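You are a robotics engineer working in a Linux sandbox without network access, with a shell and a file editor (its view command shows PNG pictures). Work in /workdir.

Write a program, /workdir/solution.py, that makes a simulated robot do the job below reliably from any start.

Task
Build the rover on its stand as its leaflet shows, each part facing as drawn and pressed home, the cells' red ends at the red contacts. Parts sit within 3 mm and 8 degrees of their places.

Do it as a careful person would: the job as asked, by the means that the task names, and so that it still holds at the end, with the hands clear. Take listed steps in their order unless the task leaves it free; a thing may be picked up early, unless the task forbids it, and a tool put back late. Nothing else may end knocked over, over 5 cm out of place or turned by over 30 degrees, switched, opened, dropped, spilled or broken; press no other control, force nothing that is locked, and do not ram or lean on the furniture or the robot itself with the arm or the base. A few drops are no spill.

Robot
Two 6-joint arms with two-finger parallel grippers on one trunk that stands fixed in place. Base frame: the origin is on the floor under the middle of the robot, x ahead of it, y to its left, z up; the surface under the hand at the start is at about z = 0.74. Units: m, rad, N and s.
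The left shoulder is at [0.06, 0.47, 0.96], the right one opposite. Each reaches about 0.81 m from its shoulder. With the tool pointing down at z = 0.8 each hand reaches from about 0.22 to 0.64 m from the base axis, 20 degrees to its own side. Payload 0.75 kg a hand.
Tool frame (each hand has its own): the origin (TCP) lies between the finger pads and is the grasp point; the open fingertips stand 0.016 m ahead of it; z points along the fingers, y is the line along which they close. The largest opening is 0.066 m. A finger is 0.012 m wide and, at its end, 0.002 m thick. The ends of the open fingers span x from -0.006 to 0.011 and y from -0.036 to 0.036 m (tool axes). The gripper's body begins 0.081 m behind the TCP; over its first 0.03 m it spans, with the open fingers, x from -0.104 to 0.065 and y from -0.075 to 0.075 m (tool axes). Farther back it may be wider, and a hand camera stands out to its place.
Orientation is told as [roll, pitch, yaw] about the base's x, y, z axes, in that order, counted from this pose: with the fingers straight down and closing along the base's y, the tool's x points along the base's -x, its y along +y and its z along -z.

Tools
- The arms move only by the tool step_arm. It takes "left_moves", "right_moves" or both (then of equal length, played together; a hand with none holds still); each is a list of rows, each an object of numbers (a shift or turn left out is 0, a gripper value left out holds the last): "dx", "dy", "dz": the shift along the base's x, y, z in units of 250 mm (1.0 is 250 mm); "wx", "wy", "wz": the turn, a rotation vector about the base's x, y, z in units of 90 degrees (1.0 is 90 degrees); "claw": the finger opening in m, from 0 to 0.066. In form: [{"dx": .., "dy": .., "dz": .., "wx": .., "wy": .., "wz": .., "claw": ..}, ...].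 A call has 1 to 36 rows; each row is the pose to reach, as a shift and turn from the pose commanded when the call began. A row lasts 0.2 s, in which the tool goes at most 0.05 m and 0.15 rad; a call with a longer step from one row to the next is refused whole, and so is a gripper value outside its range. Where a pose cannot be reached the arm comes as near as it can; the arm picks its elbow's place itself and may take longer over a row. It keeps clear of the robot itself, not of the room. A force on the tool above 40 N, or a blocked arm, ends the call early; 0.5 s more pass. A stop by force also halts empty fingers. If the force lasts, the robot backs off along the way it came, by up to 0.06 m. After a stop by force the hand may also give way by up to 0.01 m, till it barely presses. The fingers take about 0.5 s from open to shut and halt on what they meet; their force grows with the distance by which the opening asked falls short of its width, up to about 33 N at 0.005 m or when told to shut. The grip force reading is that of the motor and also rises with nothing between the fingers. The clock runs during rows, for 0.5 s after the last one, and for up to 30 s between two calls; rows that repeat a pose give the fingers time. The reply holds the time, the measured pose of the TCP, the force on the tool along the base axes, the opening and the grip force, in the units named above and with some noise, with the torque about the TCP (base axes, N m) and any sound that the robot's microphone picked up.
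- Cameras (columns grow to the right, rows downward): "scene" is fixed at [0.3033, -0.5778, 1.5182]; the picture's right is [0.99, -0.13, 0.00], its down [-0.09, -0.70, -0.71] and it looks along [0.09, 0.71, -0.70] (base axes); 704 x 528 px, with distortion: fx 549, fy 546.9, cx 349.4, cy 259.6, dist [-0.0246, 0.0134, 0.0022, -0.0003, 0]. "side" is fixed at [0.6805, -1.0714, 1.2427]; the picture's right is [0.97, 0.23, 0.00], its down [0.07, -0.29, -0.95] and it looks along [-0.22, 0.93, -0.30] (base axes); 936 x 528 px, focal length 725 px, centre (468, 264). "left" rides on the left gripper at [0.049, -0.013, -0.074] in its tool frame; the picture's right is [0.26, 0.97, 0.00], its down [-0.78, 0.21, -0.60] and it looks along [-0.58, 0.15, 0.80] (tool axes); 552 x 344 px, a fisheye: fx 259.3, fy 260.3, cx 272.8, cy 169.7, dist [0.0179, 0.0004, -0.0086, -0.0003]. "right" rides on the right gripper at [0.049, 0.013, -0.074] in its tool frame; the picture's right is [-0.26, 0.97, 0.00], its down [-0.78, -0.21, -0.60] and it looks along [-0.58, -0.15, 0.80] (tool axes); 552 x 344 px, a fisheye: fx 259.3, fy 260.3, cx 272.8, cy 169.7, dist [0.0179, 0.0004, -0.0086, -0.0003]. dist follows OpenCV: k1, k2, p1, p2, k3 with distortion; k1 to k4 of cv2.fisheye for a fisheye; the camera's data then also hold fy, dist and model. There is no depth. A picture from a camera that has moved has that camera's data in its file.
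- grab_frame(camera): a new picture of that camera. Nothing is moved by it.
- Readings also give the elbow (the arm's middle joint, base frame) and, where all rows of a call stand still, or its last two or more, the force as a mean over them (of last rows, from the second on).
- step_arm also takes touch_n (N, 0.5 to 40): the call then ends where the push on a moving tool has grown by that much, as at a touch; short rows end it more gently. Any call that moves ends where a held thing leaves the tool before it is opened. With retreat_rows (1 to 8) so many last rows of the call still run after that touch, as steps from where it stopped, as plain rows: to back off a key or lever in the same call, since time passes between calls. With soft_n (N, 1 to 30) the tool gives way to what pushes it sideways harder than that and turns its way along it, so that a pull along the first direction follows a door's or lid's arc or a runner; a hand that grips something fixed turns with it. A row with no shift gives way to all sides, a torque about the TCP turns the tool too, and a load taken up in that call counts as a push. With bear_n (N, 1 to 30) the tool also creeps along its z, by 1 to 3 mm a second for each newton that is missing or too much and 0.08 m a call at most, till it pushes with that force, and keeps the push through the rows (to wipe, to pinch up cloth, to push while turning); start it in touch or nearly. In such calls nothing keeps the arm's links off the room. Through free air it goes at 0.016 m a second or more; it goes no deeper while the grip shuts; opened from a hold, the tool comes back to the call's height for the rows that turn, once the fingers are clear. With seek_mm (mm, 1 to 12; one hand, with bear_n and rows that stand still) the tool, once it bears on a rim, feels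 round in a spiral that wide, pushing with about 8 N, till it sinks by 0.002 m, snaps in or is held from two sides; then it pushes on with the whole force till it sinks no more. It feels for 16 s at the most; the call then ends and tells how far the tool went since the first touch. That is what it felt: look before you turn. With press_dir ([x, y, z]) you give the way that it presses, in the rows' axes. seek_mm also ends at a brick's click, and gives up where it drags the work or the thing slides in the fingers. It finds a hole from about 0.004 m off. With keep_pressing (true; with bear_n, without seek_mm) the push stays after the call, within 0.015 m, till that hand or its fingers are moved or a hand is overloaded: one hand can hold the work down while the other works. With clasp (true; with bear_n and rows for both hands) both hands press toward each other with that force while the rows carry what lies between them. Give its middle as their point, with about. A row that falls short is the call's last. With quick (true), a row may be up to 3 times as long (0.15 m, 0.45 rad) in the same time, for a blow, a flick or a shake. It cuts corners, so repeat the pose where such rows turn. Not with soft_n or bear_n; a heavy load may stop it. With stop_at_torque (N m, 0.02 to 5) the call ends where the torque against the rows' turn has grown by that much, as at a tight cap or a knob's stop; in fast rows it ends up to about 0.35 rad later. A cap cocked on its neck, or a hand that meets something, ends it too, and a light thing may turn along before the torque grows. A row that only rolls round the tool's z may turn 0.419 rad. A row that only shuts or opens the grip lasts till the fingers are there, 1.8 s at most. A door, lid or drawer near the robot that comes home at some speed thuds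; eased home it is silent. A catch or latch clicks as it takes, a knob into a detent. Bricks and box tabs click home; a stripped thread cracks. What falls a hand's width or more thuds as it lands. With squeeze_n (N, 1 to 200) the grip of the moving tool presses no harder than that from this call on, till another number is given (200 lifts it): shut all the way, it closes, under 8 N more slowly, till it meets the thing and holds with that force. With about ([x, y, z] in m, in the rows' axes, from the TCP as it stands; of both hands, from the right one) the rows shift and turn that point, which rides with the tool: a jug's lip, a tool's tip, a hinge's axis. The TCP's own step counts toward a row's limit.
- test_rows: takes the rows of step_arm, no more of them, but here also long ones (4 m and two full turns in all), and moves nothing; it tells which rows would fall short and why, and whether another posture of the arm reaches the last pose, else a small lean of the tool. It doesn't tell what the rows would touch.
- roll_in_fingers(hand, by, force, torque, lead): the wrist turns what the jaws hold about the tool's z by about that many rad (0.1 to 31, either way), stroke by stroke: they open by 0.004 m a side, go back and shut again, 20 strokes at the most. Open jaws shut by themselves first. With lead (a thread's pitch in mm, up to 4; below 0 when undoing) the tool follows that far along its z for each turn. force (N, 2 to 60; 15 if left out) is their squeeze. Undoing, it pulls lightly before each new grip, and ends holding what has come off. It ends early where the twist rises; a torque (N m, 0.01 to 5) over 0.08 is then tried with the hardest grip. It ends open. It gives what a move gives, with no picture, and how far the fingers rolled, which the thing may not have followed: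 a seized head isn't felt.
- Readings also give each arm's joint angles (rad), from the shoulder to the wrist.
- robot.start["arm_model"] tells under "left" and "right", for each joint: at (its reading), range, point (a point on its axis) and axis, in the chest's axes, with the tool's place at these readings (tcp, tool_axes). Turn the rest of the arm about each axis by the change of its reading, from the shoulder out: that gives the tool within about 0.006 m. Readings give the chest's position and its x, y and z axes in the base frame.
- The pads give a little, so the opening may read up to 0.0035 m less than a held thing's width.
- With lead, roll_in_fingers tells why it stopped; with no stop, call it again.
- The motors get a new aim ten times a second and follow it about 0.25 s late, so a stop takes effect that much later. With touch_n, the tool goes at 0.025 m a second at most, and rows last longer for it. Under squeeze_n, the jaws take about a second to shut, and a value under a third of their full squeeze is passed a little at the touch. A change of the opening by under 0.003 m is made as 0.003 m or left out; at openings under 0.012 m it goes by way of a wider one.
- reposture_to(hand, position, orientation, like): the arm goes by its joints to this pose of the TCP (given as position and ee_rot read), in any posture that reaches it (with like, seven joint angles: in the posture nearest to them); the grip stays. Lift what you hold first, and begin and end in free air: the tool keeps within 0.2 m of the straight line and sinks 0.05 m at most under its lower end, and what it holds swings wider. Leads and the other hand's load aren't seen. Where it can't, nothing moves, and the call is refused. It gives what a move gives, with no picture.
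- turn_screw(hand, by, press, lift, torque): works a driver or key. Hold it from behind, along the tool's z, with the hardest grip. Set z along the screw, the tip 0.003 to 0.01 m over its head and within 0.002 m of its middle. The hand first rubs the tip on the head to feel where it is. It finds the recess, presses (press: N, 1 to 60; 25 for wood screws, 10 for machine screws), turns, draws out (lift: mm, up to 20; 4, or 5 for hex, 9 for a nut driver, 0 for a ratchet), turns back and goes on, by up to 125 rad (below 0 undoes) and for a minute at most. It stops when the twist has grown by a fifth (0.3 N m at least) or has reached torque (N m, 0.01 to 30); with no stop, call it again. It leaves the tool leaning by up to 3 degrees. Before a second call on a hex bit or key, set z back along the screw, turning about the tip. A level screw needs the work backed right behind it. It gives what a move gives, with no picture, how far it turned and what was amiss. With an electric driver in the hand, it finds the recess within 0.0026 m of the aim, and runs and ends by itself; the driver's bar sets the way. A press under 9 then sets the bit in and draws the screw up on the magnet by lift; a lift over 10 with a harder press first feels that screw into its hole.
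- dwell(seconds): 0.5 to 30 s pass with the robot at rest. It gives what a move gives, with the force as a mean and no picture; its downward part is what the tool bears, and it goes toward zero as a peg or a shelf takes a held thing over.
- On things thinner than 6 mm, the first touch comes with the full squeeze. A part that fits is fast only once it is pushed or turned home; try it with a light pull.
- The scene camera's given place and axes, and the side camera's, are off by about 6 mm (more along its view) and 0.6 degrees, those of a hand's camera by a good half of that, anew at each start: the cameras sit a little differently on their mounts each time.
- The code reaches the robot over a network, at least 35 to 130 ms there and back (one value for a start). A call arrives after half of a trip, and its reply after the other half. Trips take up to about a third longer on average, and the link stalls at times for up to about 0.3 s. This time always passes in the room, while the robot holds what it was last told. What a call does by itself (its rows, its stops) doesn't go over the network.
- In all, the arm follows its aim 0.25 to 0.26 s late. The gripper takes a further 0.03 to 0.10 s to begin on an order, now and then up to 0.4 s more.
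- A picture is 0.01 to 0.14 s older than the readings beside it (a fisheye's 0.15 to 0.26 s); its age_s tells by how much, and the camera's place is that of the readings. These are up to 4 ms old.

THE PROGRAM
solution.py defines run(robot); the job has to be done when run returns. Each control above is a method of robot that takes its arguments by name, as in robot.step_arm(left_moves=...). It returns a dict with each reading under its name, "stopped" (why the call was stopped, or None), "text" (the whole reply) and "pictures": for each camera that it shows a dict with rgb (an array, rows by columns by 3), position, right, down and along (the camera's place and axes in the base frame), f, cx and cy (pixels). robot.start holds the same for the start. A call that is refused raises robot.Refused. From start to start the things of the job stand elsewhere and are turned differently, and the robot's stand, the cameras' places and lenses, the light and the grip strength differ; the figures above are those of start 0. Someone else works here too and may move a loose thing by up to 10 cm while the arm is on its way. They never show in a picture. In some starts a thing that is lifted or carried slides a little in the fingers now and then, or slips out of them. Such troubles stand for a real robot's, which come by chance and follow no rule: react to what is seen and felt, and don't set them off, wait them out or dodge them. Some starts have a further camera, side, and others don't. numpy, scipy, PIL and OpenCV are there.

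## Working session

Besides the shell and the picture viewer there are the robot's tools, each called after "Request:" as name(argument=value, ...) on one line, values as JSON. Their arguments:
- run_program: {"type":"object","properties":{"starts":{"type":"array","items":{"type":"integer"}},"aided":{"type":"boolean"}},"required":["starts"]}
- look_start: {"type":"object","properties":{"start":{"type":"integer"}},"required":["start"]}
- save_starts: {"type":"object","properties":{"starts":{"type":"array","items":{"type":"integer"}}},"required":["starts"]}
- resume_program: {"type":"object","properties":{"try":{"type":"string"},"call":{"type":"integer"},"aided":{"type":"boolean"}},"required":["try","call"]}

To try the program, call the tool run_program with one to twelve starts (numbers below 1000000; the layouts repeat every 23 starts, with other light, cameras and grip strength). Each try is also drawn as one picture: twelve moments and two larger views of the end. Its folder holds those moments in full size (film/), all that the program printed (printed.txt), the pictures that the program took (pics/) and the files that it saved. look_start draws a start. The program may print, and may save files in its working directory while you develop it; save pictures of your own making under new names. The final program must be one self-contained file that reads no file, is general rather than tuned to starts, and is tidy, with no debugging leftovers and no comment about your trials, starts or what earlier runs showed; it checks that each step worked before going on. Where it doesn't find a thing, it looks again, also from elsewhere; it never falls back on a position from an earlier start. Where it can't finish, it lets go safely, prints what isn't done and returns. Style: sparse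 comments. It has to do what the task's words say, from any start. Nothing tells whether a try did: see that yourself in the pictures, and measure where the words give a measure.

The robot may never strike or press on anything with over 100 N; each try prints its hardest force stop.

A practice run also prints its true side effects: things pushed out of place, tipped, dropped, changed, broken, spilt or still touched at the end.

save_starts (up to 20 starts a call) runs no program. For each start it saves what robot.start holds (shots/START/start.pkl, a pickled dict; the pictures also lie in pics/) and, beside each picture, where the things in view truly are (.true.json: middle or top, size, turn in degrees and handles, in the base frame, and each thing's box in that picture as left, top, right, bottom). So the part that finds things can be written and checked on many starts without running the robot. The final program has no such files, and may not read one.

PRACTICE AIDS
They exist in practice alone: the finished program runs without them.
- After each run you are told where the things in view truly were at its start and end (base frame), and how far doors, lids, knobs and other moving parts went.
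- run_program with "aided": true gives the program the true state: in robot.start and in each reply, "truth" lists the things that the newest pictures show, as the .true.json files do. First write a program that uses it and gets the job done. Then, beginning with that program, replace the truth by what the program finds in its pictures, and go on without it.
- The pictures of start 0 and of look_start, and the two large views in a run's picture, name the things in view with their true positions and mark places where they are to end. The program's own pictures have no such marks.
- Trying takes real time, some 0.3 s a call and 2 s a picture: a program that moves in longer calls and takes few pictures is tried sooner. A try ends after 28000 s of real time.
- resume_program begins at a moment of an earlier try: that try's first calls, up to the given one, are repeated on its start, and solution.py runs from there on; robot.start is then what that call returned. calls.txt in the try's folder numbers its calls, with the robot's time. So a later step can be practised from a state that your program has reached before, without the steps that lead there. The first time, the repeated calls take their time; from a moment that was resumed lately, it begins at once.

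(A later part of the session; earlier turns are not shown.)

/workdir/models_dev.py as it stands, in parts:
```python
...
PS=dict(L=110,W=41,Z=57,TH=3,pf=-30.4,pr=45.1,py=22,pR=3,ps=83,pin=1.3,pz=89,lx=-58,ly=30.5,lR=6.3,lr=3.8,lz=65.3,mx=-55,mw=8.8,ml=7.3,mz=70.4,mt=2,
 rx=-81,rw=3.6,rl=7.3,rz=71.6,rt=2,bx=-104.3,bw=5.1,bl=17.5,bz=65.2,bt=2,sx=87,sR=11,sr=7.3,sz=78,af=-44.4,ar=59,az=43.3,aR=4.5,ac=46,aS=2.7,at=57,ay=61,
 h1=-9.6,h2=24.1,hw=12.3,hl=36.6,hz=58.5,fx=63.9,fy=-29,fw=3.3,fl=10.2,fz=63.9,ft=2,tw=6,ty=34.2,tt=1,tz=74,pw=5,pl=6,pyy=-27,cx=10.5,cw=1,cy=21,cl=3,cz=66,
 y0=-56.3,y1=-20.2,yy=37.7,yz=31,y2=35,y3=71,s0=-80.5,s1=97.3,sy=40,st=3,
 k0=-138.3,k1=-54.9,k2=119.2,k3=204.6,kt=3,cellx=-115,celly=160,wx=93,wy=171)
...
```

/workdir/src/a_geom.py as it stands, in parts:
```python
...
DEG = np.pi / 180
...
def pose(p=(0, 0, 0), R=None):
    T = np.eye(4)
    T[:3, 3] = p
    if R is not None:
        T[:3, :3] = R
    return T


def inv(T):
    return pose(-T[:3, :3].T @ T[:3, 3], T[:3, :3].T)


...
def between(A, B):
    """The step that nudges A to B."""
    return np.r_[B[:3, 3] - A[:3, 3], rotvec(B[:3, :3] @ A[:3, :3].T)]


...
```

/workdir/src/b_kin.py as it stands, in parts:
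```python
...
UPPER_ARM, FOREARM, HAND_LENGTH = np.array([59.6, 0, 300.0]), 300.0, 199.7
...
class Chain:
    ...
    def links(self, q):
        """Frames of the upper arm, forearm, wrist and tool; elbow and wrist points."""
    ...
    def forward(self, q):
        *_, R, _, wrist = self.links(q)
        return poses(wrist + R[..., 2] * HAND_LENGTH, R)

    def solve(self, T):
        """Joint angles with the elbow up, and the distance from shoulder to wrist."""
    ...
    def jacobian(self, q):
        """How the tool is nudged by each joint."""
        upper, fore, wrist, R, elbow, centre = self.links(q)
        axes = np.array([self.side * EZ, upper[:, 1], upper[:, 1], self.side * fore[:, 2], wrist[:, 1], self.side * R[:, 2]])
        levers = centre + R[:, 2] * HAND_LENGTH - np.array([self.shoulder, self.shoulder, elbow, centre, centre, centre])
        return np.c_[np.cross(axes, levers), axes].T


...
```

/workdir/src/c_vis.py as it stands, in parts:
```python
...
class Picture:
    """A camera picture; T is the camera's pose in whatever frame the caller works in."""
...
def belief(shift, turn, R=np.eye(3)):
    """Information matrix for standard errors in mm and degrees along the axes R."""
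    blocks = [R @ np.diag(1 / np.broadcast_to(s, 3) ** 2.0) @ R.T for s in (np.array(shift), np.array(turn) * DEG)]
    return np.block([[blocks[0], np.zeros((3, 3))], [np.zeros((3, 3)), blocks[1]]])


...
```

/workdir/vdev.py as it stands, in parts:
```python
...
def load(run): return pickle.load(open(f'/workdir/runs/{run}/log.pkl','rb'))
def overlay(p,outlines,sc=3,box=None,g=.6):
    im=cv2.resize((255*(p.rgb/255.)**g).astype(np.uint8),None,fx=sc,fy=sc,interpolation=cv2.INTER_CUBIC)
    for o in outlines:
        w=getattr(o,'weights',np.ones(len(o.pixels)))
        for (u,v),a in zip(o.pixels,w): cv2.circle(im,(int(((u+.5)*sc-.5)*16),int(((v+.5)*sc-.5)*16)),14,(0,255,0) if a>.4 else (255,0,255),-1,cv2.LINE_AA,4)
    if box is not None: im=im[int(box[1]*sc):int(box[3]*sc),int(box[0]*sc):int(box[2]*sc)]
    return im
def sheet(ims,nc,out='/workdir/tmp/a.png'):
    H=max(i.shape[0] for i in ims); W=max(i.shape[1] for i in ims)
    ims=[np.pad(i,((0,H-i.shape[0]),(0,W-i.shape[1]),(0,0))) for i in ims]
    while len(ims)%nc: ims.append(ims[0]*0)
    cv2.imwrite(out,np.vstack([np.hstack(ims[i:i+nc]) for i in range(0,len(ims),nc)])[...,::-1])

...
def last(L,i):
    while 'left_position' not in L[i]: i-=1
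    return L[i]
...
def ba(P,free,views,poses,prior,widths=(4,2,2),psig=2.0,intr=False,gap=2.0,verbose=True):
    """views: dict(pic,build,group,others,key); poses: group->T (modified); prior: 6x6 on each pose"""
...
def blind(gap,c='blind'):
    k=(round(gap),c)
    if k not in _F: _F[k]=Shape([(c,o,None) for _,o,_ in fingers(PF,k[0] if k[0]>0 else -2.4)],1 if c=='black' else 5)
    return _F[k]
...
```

```bash
cd /workdir && cat > tmp/s2.py <<'EOF'
exec(open('/workdir/vdev.py').read())
L=load('007_start4'); C=pose([411.8,-71,740]); out=pickle.load(open('tmp/s1.pkl','rb')); views=[]; poses_={}
for h,(M,done) in out.items():
    for i,(q,Tt) in done.items():
        p=Picture(L[i]['pictures'][h]); p.T=Tt@M; views.append(dict(pic=p,build=station,group=i,others=[(blind(66),Tt)],cam=h,h=h,Tt=Tt)); poses_[i]=C.copy()
P=dict(PS); free=[k for k in P if k not in('L','Z')]
ba(P,free,views,poses_,belief(5,3),(4,3,2,2),intr=len(sys.argv)>1,gap=3)
for v in views: v['Tt']=C@inv(poses_[v['group']])@v['Tt']; out[v['h']][1][v['group']]=(out[v['h']][1][v['group']][0],v['Tt'])
pickle.dump(out,open('tmp/s2.pkl','wb'))
sheet([overlay(v['pic'],[v['o']],3.2,(0,0,552,250)) for v in views if v['group'] in (38,83)],1)
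EOF
time python tmp/s2.py 1; python tmp/s2.py; python tmp/crops.py 200 tmp/b.png cell wheel
```

```text
w 0.47 rms 0.44 [-0.66  3.56  0.23 -0.28 -0.28  1.85  2.19  1.93  2.11 -0.64]
W=41.38,TH=2.83,pf=-30.63,pr=45.00,py=21.89,pR=2.92,ps=83.99,pin=1.44,pz=89.88,lx=-58.52,ly=30.79,lR=6.80,lr=4.61,lz=65.80,mx=-55.52,mw=9.01,ml=7.56,mz=70.88,mt=1.71,rx=-81.38,rw=3.81,rl=7.51,rz=71.78,rt=1.38,bx=-104.24,bw=5.29,bl=17.65,bz=65.48,bt=2.44,sx=86.69,sR=10.67,sr=7.30,sz=79.88,af=-44.45,ar=59.11,az=43.05,aR=4.80,ac=46.72,aS=2.63,at=57.89,ay=60.63,h1=-9.73,h2=24.09,hw=12.36,hl=36.65,hz=58.89,fx=63.73,fy=-28.81,fw=3.55,fl=9.78,fz=65.73,ft=2.32,tw=5.95,ty=34.85,tt=1.93,tz=74.74,pw=6.02,pl=6.98,pyy=-24.76,cx=10.97,cw=1.33,cy=19.87,cl=2.92,cz=68.74,y0=-56.31,y1=-21.03,yy=39.58,yz=32.37,y2=35.35,y3=70.67,s0=-80.19,s1=95.33,sy=40.03,st=7.63,k0=-138.17,k1=-54.33,k2=119.43,k3=201.83,kt=3.99,cellx=-114.79,celly=160.94,wx=93.65,wy=172.05
weak: ['at']
w 0.47 rms 0.44 []
W=41.36,TH=2.72,pf=-30.73,pr=44.79,py=21.86,pR=2.92,ps=83.89,pin=1.44,pz=89.77,lx=-58.60,ly=30.72,lR=6.79,lr=4.60,lz=65.77,mx=-55.60,mw=8.99,ml=7.55,mz=70.84,mt=1.69,rx=-81.41,rw=3.81,rl=7.50,rz=71.75,rt=1.39,bx=-104.25,bw=5.28,bl=17.65,bz=65.45,bt=2.46,sx=86.50,sR=10.65,sr=7.28,sz=79.94,af=-44.58,ar=58.96,az=43.21,aR=4.76,ac=46.69,aS=2.58,at=57.83,ay=60.53,h1=-9.88,h2=23.92,hw=12.37,hl=36.61,hz=58.85,fx=63.52,fy=-28.75,fw=3.53,fl=9.79,fz=65.83,ft=2.32,tw=5.95,ty=34.81,tt=1.92,tz=74.69,pw=6.02,pl=6.97,pyy=-24.76,cx=10.96,cw=1.34,cy=19.84,cl=2.91,cz=68.71,y0=-56.42,y1=-21.21,yy=39.64,yz=32.52,y2=35.17,y3=70.43,s0=-79.66,s1=94.64,sy=40.69,st=8.60,k0=-138.32,k1=-54.11,k2=119.54,k3=202.21,kt=3.98,cellx=-114.62,celly=161.00,wx=94.57,wy=172.77
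weak: []
real	0m12.706s
user	0m22.955s
sys	0m0.472s
```

View /workdir/tmp/a.png

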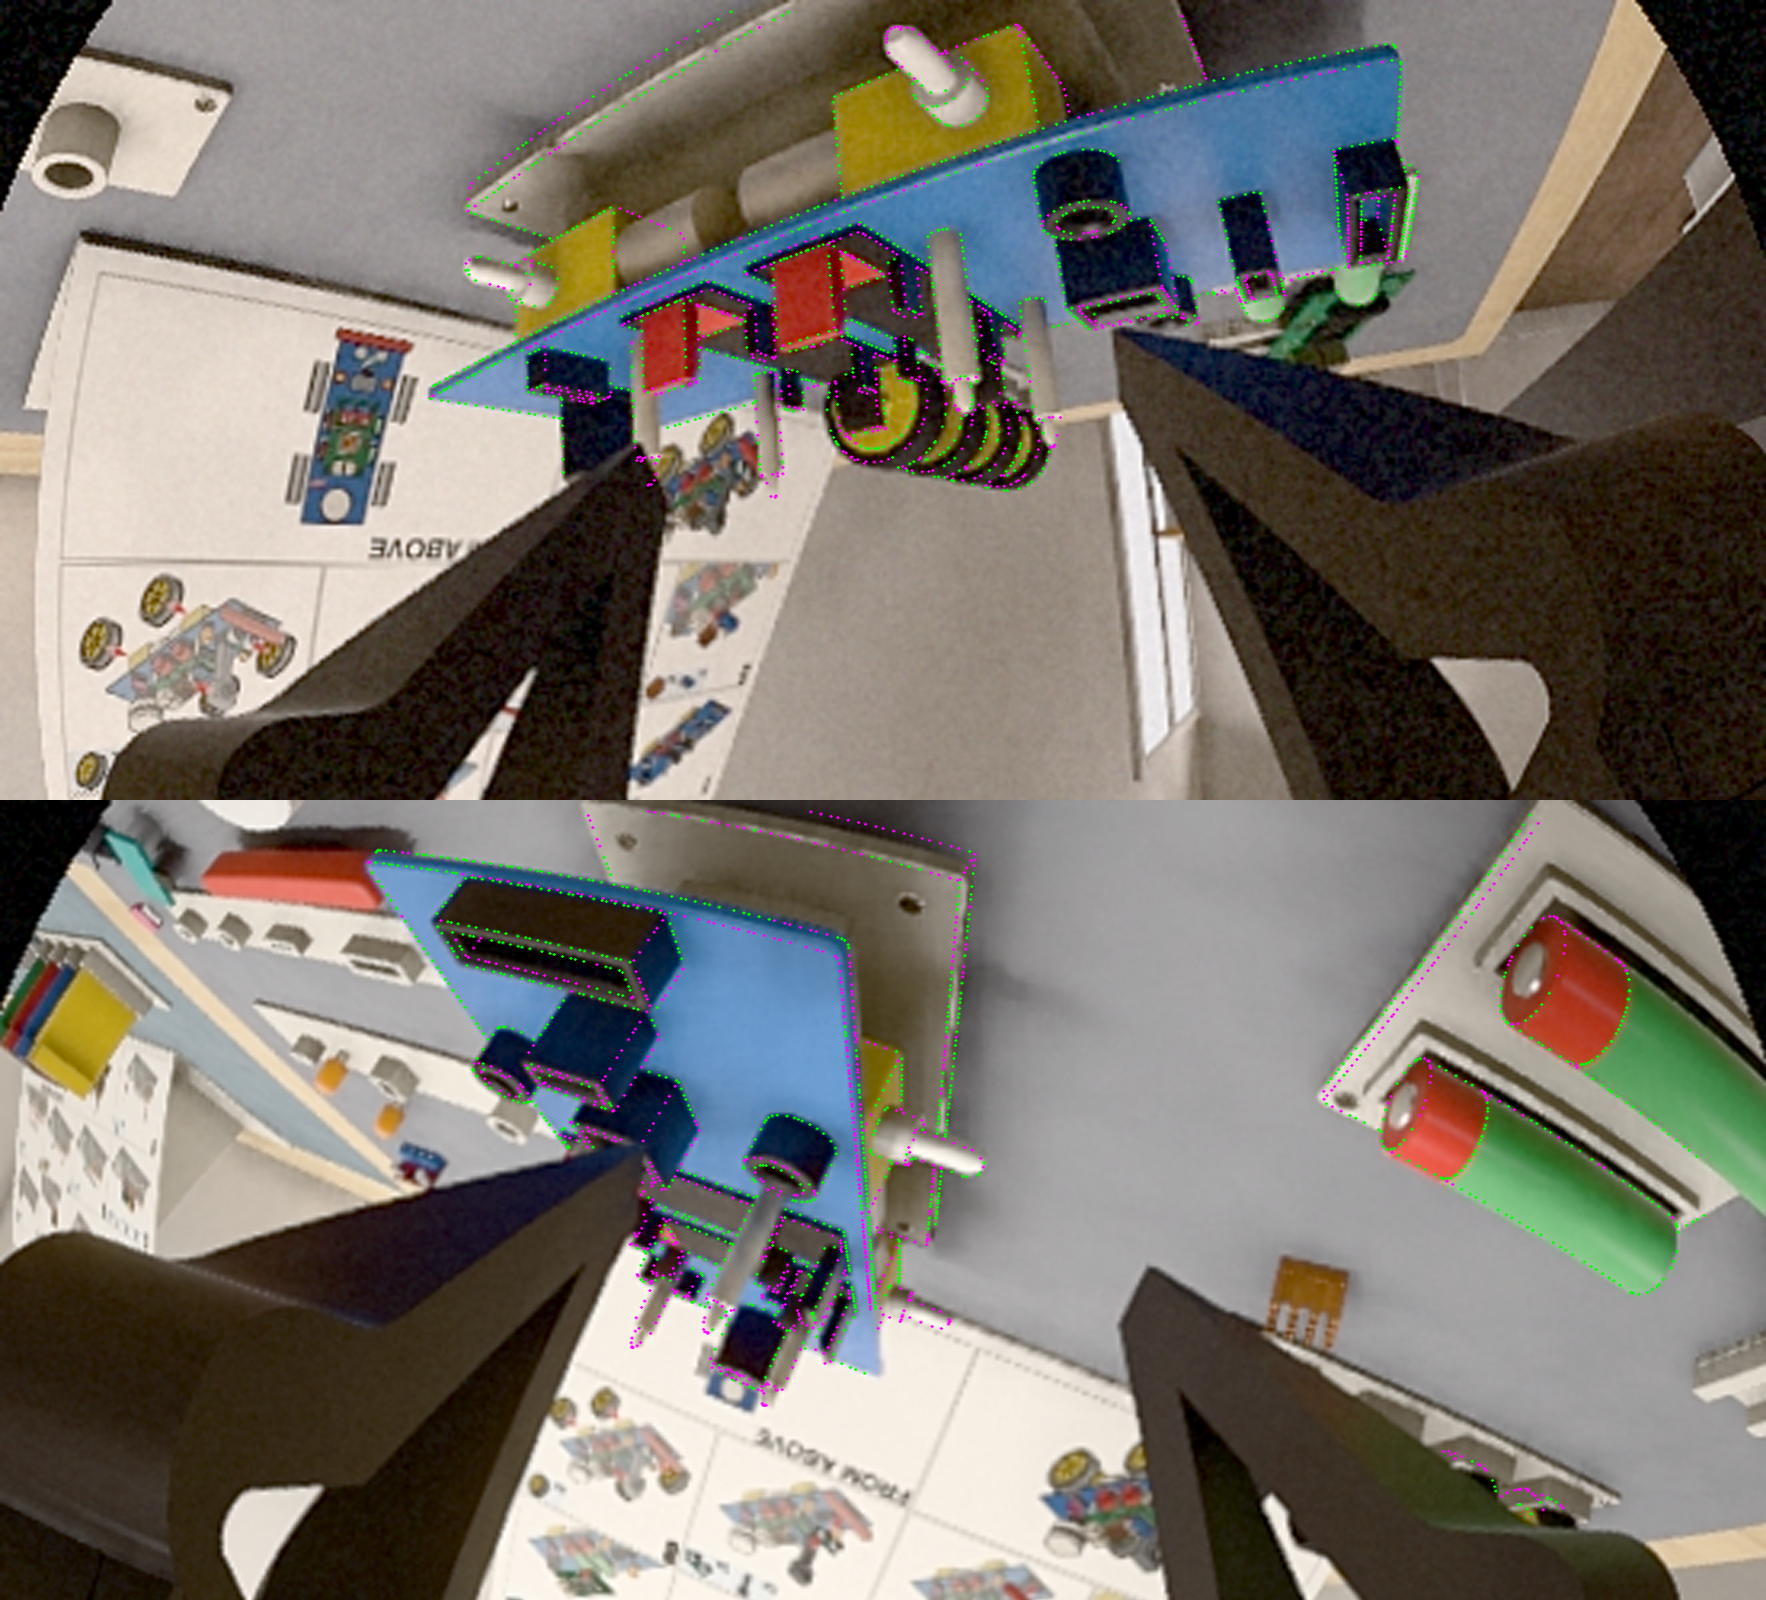

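View /workdir/tmp/b.png

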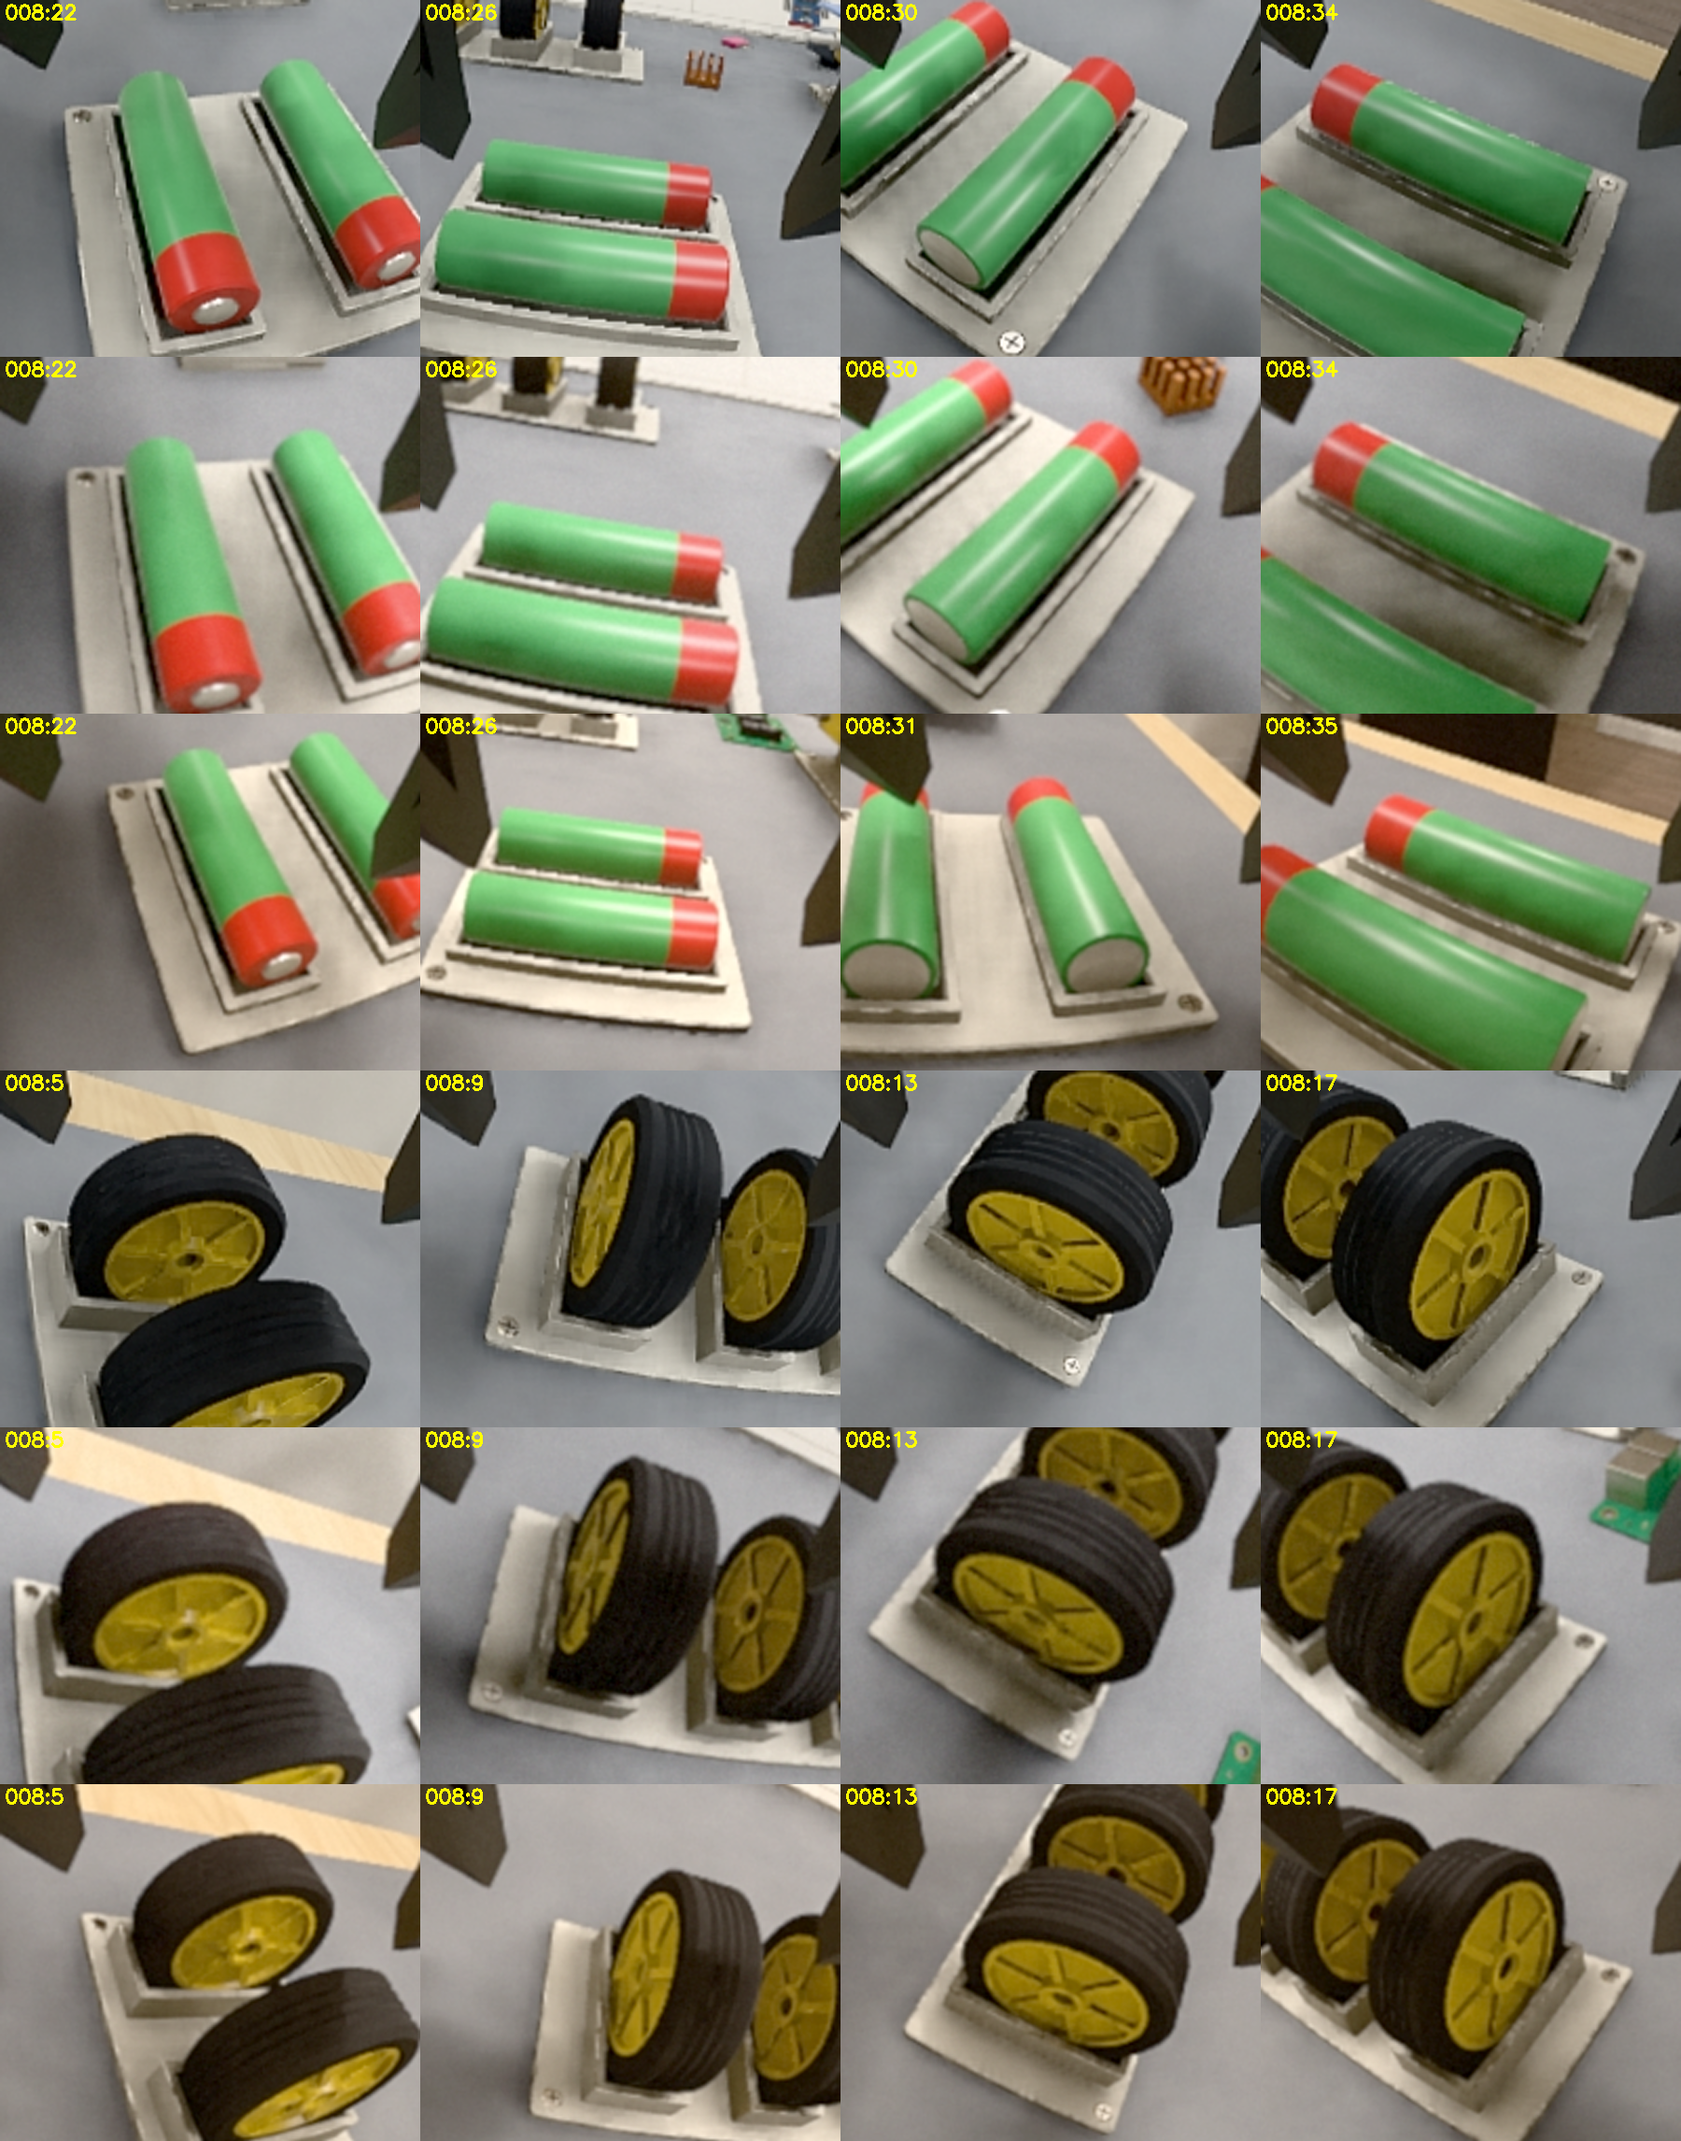

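```bash
cd /workdir && cat > tmp/s3.py <<'EOF'
exec(open('/workdir/vdev.py').read())
L=load('007_start4'); out=pickle.load(open('tmp/s2.pkl','rb'))
def grav(ch,q):
    upper,fore,wrist,R,elbow,centre=ch.links(q); J=ch.jacobian(q); tcp=centre+R[:,2]*HAND_LENGTH; tau=np.zeros(6)
    for m,X,n in ((.8,ch.shoulder+upper@[20,0,206],2),(.75,elbow+fore[:,2]*190,3),(.12,centre+R[:,2]*45,5),(.6,tcp+R@[-24,0,-90],6)):
        F=np.array([0,0,-9.81*m]); tau[:n]+=(J.T@np.r_[F,np.cross(X-tcp,F)])[:n]/1000
    return tau
if __name__=='__main__':
  for h,(M,done) in out.items():
    rows=[]
    for i,(q,Tt) in done.items():
        qt=CH[h].solve(Tt)[0]; qr=np.delete(last(L,i)[h+'_joint angles'],2)
        rows.append(np.r_[i,(qt-q)/DEG,grav(CH[h],q)[1:],(qr-q)*1000])
    rows=np.array(rows); print(rows[np.argsort(rows[:,11])])
EOF
python tmp/s3.py
```

```text
[[ 60.    -1.73   0.48  -2.05   3.41   4.38   3.87   7.85   3.32   0.23   0.08  -0.05  -0.91   1.86  -3.14   0.91   1.75  -2.32]
 [ 42.    -1.74   0.23  -1.45   3.36   3.58   4.49   9.15   3.29   0.13  -0.23  -0.05  -0.11  12.99 -22.6    0.73  10.98  -1.95]
 [ 29.    -1.26   0.17  -1.85  -0.64   3.68   8.37   5.8    2.68  -0.28  -0.09  -0.04   0.01   0.58  -3.81  -4.85   2.35   3.36]
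 [ 70.    -1.83   0.06  -1.37   3.59   3.34   4.13   8.22   3.26   0.33  -0.1   -0.03  -0.86   2.55  -3.96   0.74   1.49  -3.57]
 [ 65.    -1.11   0.56  -2.11   1.67   3.77   5.57   9.3    3.46  -0.31  -0.05  -0.03   0.46   6.16 -14.63  -1.25   7.15   0.98]
 [ 38.    -1.6   -0.02  -1.9   -4.21   1.72  11.71   5.14   2.44  -0.14  -0.49  -0.03   1.1    1.53  -3.17  -7.48  -2.1    6.77]
 [ 67.    -1.7    0.37  -1.88   2.87   4.5    4.34   6.77   3.19  -0.02   0.2   -0.03  -1.18   1.85  -2.99  -0.64   2.22  -3.15]
 [ 32.    -1.71   0.46  -1.97   3.59   3.62   4.45   8.91   3.36   0.19  -0.13  -0.02  -0.31   4.59  -9.41   0.52   4.23  -1.52]
 [ 51.    -1.2    0.88  -2.53   1.71   4.21   5.86   8.22   3.35  -0.24   0.    -0.02   0.2    3.33  -6.17  -0.15   1.68  -2.  ]
 [ 25.    -1.26   0.33  -1.5    1.97   3.81   5.21   7.72   3.15   0.1    0.01  -0.01  -1.18   1.47  -2.49   0.31   1.36  -2.23]
 [ 27.    -1.27   0.67  -2.36   2.01   5.25   5.56   7.19   3.24  -0.13   0.31  -0.01   0.6    2.66  -3.28  -1.56   3.18  -0.13]
 [ 73.    -1.27   2.4   -5.46   1.97   6.01   4.86   9.25   3.54  -0.02   0.03  -0.     0.07   5.24 -10.01  -0.59   5.39  -2.96]
 [ 22.    -1.65   0.69  -2.16   3.78   4.04   4.29   8.84   3.46   0.07   0.03   0.     1.02   3.33  -6.76   1.63   4.45  -1.  ]
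 [ 46.    -1.03   0.51  -2.24   0.64   4.44   7.18   7.64   3.36  -0.32   0.16   0.     0.46   2.66  -4.54  -1.39   3.24   2.81]
 [ 53.    -1.29   1.35  -3.58   2.03   4.73   5.53   8.86   3.27  -0.32  -0.22   0.01  -0.4    5.22  -8.73   0.     4.9   -0.5 ]
 [ 48.    -1.93   0.13  -1.25   4.95   3.38   2.13   7.21   3.25   0.14   0.3    0.01   1.09   2.25  -4.92   1.34   2.78  -4.27]
 [ 75.    -1.3    1.33  -3.42   2.03   4.56   5.08   9.13   3.44  -0.12  -0.08   0.01  -0.08   6.13 -13.15   0.     5.81  -2.29]
 [ 19.    -1.55   0.37  -1.7    2.37   3.41   4.34   8.71   3.31  -0.06  -0.16   0.03  -0.46   2.89  -7.05  -1.06   2.42  -3.31]
 [ 16.    -1.64  -1.02   0.52   3.23   1.42   4.77   8.77   3.19   0.55  -0.23   0.03  -0.06   2.36  -6.36   0.58   0.92  -5.5 ]
 [ 62.    -1.84   0.3   -1.66   4.79   4.02   2.82   6.83   3.16   0.13   0.31   0.03   0.4    2.01  -3.79   2.34   3.06  -4.37]
 [ 44.    -0.81   1.68  -3.97   1.17   6.55   6.5    7.63   3.36  -0.05   0.23   0.03   0.7    3.25  -3.07   0.15   3.66  -1.74]
 [ 58.    -1.65   0.28  -1.42   4.3    3.5    3.63   7.76   3.41   0.17   0.27   0.04  -0.39   2.43  -3.34   2.9    0.44  -2.84]
 [ 56.    -1.6    0.55  -2.02   2.79   4.84   4.98   7.12   3.22  -0.11   0.25   0.04  -0.46   1.16  -3.74   0.22   3.    -1.92]
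 [ 35.    -1.32   1.1   -2.8    2.41   5.29   5.4    8.54   3.34  -0.3   -0.01   0.05   0.65   2.62  -1.87   0.9    3.75  -0.3 ]]
[[ 96.    -1.01   0.01  -0.99   0.88   1.64  -2.47   7.69   3.18  -0.37   0.01  -0.04  -2.19   0.23   0.17  -0.47  -0.68  -1.26]
 [119.    -1.02  -0.19  -0.37   2.09   1.43  -3.73   8.13   3.56   0.02   0.27  -0.04  -2.73  -1.11   3.39  -0.3   -0.33  -1.23]
 [112.    -1.22   0.57  -1.47   1.79   1.92  -3.81   7.94   3.09  -0.48  -0.17  -0.03  -1.57   0.3    0.34  -0.17  -0.88  -0.05]
 [114.    -1.06  -0.38   0.07   1.91   0.76  -3.91   8.17   3.44  -0.07   0.12  -0.02  -1.25  -2.48   3.33  -0.37  -1.44  -0.8 ]
 [ 94.    -0.82   0.12  -1.07   1.28   1.53  -2.65   8.66   3.5   -0.43   0.08  -0.02  -2.03  -0.49   1.72  -1.16  -1.06  -0.87]
 [132.    -0.81   0.35  -1.56   1.3    2.    -2.81   8.66   3.43  -0.39   0.02  -0.01  -1.81  -0.23  -0.25  -0.59  -0.57  -0.25]
 [ 85.    -1.23  -0.55   0.31   2.83   0.97  -3.94   8.53   3.59   0.11   0.2   -0.01  -1.48  -2.11   5.46  -2.98  -2.41   0.53]
 [ 89.    -1.2   -0.96   1.04   2.97  -0.46  -3.72   7.72   3.25   0.35   0.08  -0.    -1.15  -1.66   1.89   1.66  -1.42  -1.88]
 [129.    -1.09  -0.91   1.17   2.99  -0.08  -3.88   9.15   3.66   0.25   0.17   0.    -0.27  -3.39   6.22   0.17  -2.78   0.43]
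 [123.    -1.18  -1.81   2.68   2.91  -1.32  -3.05   8.94   3.44   0.47  -0.05   0.01  -1.92  -3.75   8.64  -0.18  -4.39   1.41]
 [102.    -1.    -0.25  -0.75  -0.69   1.36  -0.63   6.75   2.97  -0.27  -0.03   0.01  -2.22   1.33   1.21  -0.44  -0.83  -1.74]
 [109.    -1.17  -0.95   1.35   3.2   -0.48  -4.26   8.98   3.49   0.1    0.01   0.01  -0.98  -2.56   5.45   1.9   -4.88  -2.28]
 [ 79.    -1.04  -0.03  -0.51   2.67   1.5   -3.75   9.36   3.64  -0.09   0.13   0.03  -1.69  -5.15   8.22   0.67  -3.51  -1.43]
 [106.    -1.06  -0.12  -0.86   0.65   2.04  -2.23   7.58   3.3   -0.19   0.26   0.03  -0.76   0.38  -0.26  -2.76   1.38   0.43]
 [121.    -1.24  -0.8    0.85   3.02  -0.56  -3.91   7.43   3.17   0.32   0.07   0.03  -0.87  -0.31   3.15   1.27  -1.66  -1.01]
 [ 81.    -1.18  -0.99   1.26   3.25  -0.55  -4.22   8.9    3.52   0.24   0.05   0.03  -1.76  -0.98   3.83   0.75  -1.41  -0.21]
 [ 91.    -1.29  -0.71   0.78   3.62   0.03  -4.66   7.98   3.51   0.15   0.22   0.04  -0.6   -0.88   3.56   0.09  -3.02  -0.66]
 [117.    -1.19  -0.48   0.22   3.86   0.15  -4.99   7.94   3.37   0.27   0.23   0.04  -2.24  -1.1    1.51   3.    -1.16  -3.  ]
 [ 83.    -1.15  -0.69   0.58   2.44  -0.29  -3.28   7.09   2.96   0.33  -0.17   0.04  -1.33  -1.24   1.99  -1.32  -0.5    0.55]
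 [104.    -0.69   1.02  -3.01   1.16   2.43  -1.82   9.12   3.47  -0.57  -0.06   0.04  -2.16   1.14   0.43  -0.54   1.18  -0.56]
 [ 87.    -1.18  -0.86   0.74   3.27  -0.27  -4.17   8.63   3.47   0.46   0.03   0.04  -1.28  -2.01   1.22   1.1   -1.82  -0.54]
 [127.    -1.28  -0.63   0.54   3.91  -0.02  -4.96   7.53   3.28   0.22   0.26   0.04  -1.27  -0.6    1.7    1.34  -0.63  -0.92]
 [ 99.    -1.07  -0.74   1.03   3.39  -0.28  -4.51   9.18   3.7    0.13   0.24   0.04  -1.13   0.02   2.     1.72  -1.04  -1.91]
 [125.    -1.28  -0.78   0.89   3.1   -0.79  -4.05   7.79   3.26   0.33   0.09   0.05  -1.86  -1.55   1.84  -0.12  -0.64  -0.29]]
```

```bash
cd /workdir && cat > tmp/s4.py <<'EOF'
__name__='x'; exec(open('/workdir/tmp/s3.py').read())
def feats(ch,q,prevq):
    upper,fore,wrist,R,elbow,centre=ch.links(q); J=ch.jacobian(q); T=ch.forward(q); p=T[:3,3]; tau=grav(ch,q); z=np.zeros(3)
    F={}
    F['off']=J*3*DEG
    F['base']=np.c_[np.r_[np.eye(3),np.zeros((3,3))]*2,np.array([np.r_[np.cross(e,p-ch.shoulder),e] for e in (EX,EY)]).T*.3*DEG]
    F['len']=np.array([np.r_[v,z] for v in (upper[:,2],fore[:,2])]).T*2
    F['tool']=np.c_[np.r_[R,np.zeros((3,3))]*2,np.r_[np.zeros((3,2)),R[:,:2]]*.5*DEG]
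    F['flex']=(J*tau)[:,1:]*np.array([.2,.5,2,2,5])*DEG
    F['back']=(J*np.tanh(tau/[1,1,1,.05,.05,.01]))[:,3:]*.5*DEG
    F['dir']=(J*np.sign(q-prevq))*.3*DEG
    F['scale']=J*(q-[.9,.7,1.2,0,1.1,0])*.01
    F['ecc']=np.c_[J*np.sin(q),J*np.cos(q)]*.5*DEG
    return F
W=np.array([1,1,1,200,200,200.])/.5
for h,(M,done) in out.items():
    D=[]
    for i,(q,Tt) in done.items():
        j=i-2
        while 'left_position' not in L[j]: j-=1
        T0=CH[h].forward(q); r=between(T0,Tt)
        D.append([q,Tt,np.delete(L[j][h+'_joint angles'],2)])
    J=np.vstack([CH[h].jacobian(q)*W[:,None] for q,_,_ in D]); dq=np.linalg.lstsq(J,np.concatenate([between(CH[h].forward(q),Tt)*W for q,Tt,_ in D]),rcond=None)[0]
    Fs=[feats(CH[h],q+dq,pq+dq) for q,_,pq in D]; Y=np.array([between(CH[h].forward(q+dq),Tt)*W for q,Tt,_ in D])
    for ks in (['off'],['off','base'],['off','flex'],['off','back'],['off','dir'],['off','tool'],['off','len'],['off','scale'],['off','ecc'],['off','flex','back'],['off','flex','back','base','len','tool'],['off','flex','back','base','len','tool','dir'],list(Fs[0])):
        X=np.array([np.hstack([F[k] for k in ks])*W[:,None] for F in Fs]); n=X.shape[2]; E=[]
        for i in range(len(D)):
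            m=np.arange(len(D))!=i; A=X[m].reshape(-1,n); x=np.linalg.solve(A.T@A+np.eye(n),A.T@Y[m].ravel()); E.append((Y[i]-X[i]@x)/W*[1,1,1,57,57,57])
        print(h,ks,np.sqrt(np.mean(np.square(E),0)))
    o=0
    for k in ks: m=Fs[0][k].shape[1]; print('  ',k,x[o:o+m]); o+=m
EOF
python tmp/s4.py
```

```text
right ['off'] [1.33 1.23 0.95 0.91 0.78 0.32]
right ['off', 'base'] [1.06 1.07 0.61 0.74 0.55 0.26]
right ['off', 'flex'] [1.31 1.16 1.12 0.76 0.61 0.46]
right ['off', 'back'] [1.35 1.49 1.01 0.74 0.69 0.4 ]
right ['off', 'dir'] [1.16 1.51 1.   0.85 0.69 0.37]
right ['off', 'tool'] [1.15 1.03 0.8  0.57 0.36 0.25]
right ['off', 'len'] [1.12 1.22 0.79 0.87 0.67 0.31]
right ['off', 'scale'] [1.3  1.14 1.05 0.9  0.7  0.43]
right ['off', 'ecc'] [1.35 1.19 1.09 0.83 0.75 0.53]
right ['off', 'flex', 'back'] [1.23 1.25 1.05 0.74 0.61 0.48]
right ['off', 'flex', 'back', 'base', 'len', 'tool'] [0.65 0.76 0.55 0.5  0.2  0.21]
right ['off', 'flex', 'back', 'base', 'len', 'tool', 'dir'] [0.63 0.78 0.56 0.51 0.21 0.22]
right ['off', 'base', 'len', 'tool', 'flex', 'back', 'dir', 'scale', 'ecc'] [0.65 0.79 0.61 0.53 0.21 0.25]
   off [ 0.12  0.01 -0.33 -0.01 -0.11  0.14]
   base [ 2.57 -0.17  2.46  0.08  1.66]
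   len [-0.51 -0.85]
   tool [ 0.49  0.16 -0.01 -0.26  1.57]
   flex [ 0.12  0.54 -0.19  0.23  1.03]
   back [ 0.23 -0.1  -0.3 ]
   dir [-0.12 -0.1  -0.08 -0.05 -0.1  -0.  ]
   scale [-0.1   0.09  0.13 -0.32  0.4  -0.16]
   ecc [-0.08  0.05  0.14 -0.03  0.07  0.01  0.14  0.07 -0.72 -0.34 -0.24  0.11]
left ['off'] [1.09 0.9  0.48 0.71 0.43 0.42]
left ['off', 'base'] [0.9  0.53 0.36 0.5  0.26 0.21]
left ['off', 'flex'] [0.96 1.17 0.51 0.57 0.41 0.37]
left ['off', 'back'] [1.   1.12 0.43 0.56 0.4  0.38]
left ['off', 'dir'] [1.1  0.74 0.61 0.72 0.44 0.43]
left ['off', 'tool'] [0.63 0.74 0.48 0.32 0.22 0.27]
left ['off', 'len'] [1.07 0.92 0.48 0.72 0.41 0.43]
left ['off', 'scale'] [1.13 0.92 0.52 0.61 0.44 0.37]
left ['off', 'ecc'] [1.15 0.98 0.54 0.61 0.45 0.37]
left ['off', 'flex', 'back'] [1.03 1.13 0.47 0.55 0.42 0.37]
left ['off', 'flex', 'back', 'base', 'len', 'tool'] [0.62 0.39 0.45 0.28 0.14 0.22]
left ['off', 'flex', 'back', 'base', 'len', 'tool', 'dir'] [0.66 0.4  0.45 0.28 0.14 0.21]
left ['off', 'base', 'len', 'tool', 'flex', 'back', 'dir', 'scale', 'ecc'] [0.52 0.37 0.49 0.28 0.17 0.21]
   off [ 0.24  0.11 -0.42 -0.02  0.01  0.22]
   base [ 2.59  2.41 -0.19  0.22  0.26]
   len [ 0.38 -0.15]
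   tool [ 0.67  0.09 -0.47  0.38  1.35]
   flex [-0.08  0.4  -0.23 -0.16  0.46]
   back [ 0.09 -0.05  0.04]
   dir [ 0.02 -0.08 -0.17 -0.01 -0.23 -0.32]
   scale [-0.47 -0.15 -0.07 -0.12  0.04  0.29]
   ecc [-0.28  0.11 -0.12 -0.22  0.36 -0.47  0.29  0.28  0.06 -0.36  0.22  0.11]
```

```bash
cd /workdir && sed -e "s/D.append(\[q,Tt/q=CH[h].solve(tool(last(L,i),h))[0]; D.append([q,Tt/" tmp/s4.py > tmp/s5.py && python tmp/s5.py | grep "'len', 'tool'\]"; cat > tmp/m.py <<'EOF'
exec(open('/workdir/vdev.py').read())
np.set_printoptions(precision=4)
L=load('009_start4')
for i in range(20,33,2): e=last(L,i); p=L[i]['pictures']['left']; print(e['left_position'],e['left_ee_rot'],p['position'],p['along'],e['left_joint angles'])
EOF
python tmp/m.py
```

```text
right ['off', 'flex', 'back', 'base', 'len', 'tool'] [0.58 0.77 0.53 0.5  0.2  0.22]
left ['off', 'flex', 'back', 'base', 'len', 'tool'] [0.55 0.35 0.45 0.27 0.13 0.23]
[0.4946, 0.4195, 0.8635] [-0.019, -0.162, -0.178] [0.4331 0.418  0.9288] [ 0.7134  0.0109 -0.7008] [0.101, 0.332, 0.0, 1.815, 0.042, 0.834, -0.105]
[0.4967, 0.4193, 0.8638] [-0.019, -0.171, -0.176] [0.4345 0.4175 0.9285] [ 0.7189  0.0104 -0.6951] [0.101, 0.333, 0.0, 1.815, 0.044, 0.826, -0.105]
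[0.4967, 0.4188, 0.8638] [-0.021, -0.171, -0.178] [0.4343 0.4175 0.9285] [ 0.7189  0.0078 -0.6951] [0.101, 0.333, 0.0, 1.815, 0.047, 0.826, -0.106]
[0.4969, 0.4194, 0.8638] [-0.018, -0.171, -0.178] [0.4345 0.4179 0.9285] [ 0.7193  0.01   -0.6946] [0.101, 0.333, 0.0, 1.813, 0.042, 0.826, -0.105]
[0.497, 0.4189, 0.8638] [-0.021, -0.173, -0.178] [0.4348 0.4179 0.9284] [ 0.7193  0.0079 -0.6947] [0.101, 0.333, 0.0, 1.813, 0.045, 0.826, -0.108]
[0.4971, 0.4194, 0.8637] [-0.017, -0.171, -0.178] [0.435  0.4181 0.9284] [ 0.7195  0.0103 -0.6944] [0.101, 0.333, 0.0, 1.813, 0.042, 0.826, -0.105]
[0.4972, 0.4197, 0.8637] [-0.016, -0.171, -0.179] [0.4351 0.4183 0.9284] [ 0.7197  0.0111 -0.6942] [0.101, 0.333, 0.0, 1.813, 0.04, 0.826, -0.105]
```

```bash
cd /workdir
python tmp/crops.py 190 tmp/a.png computer;  python tmp/crops.py 100 tmp/b.png motor heat fuse
```

```text
(no output)
```

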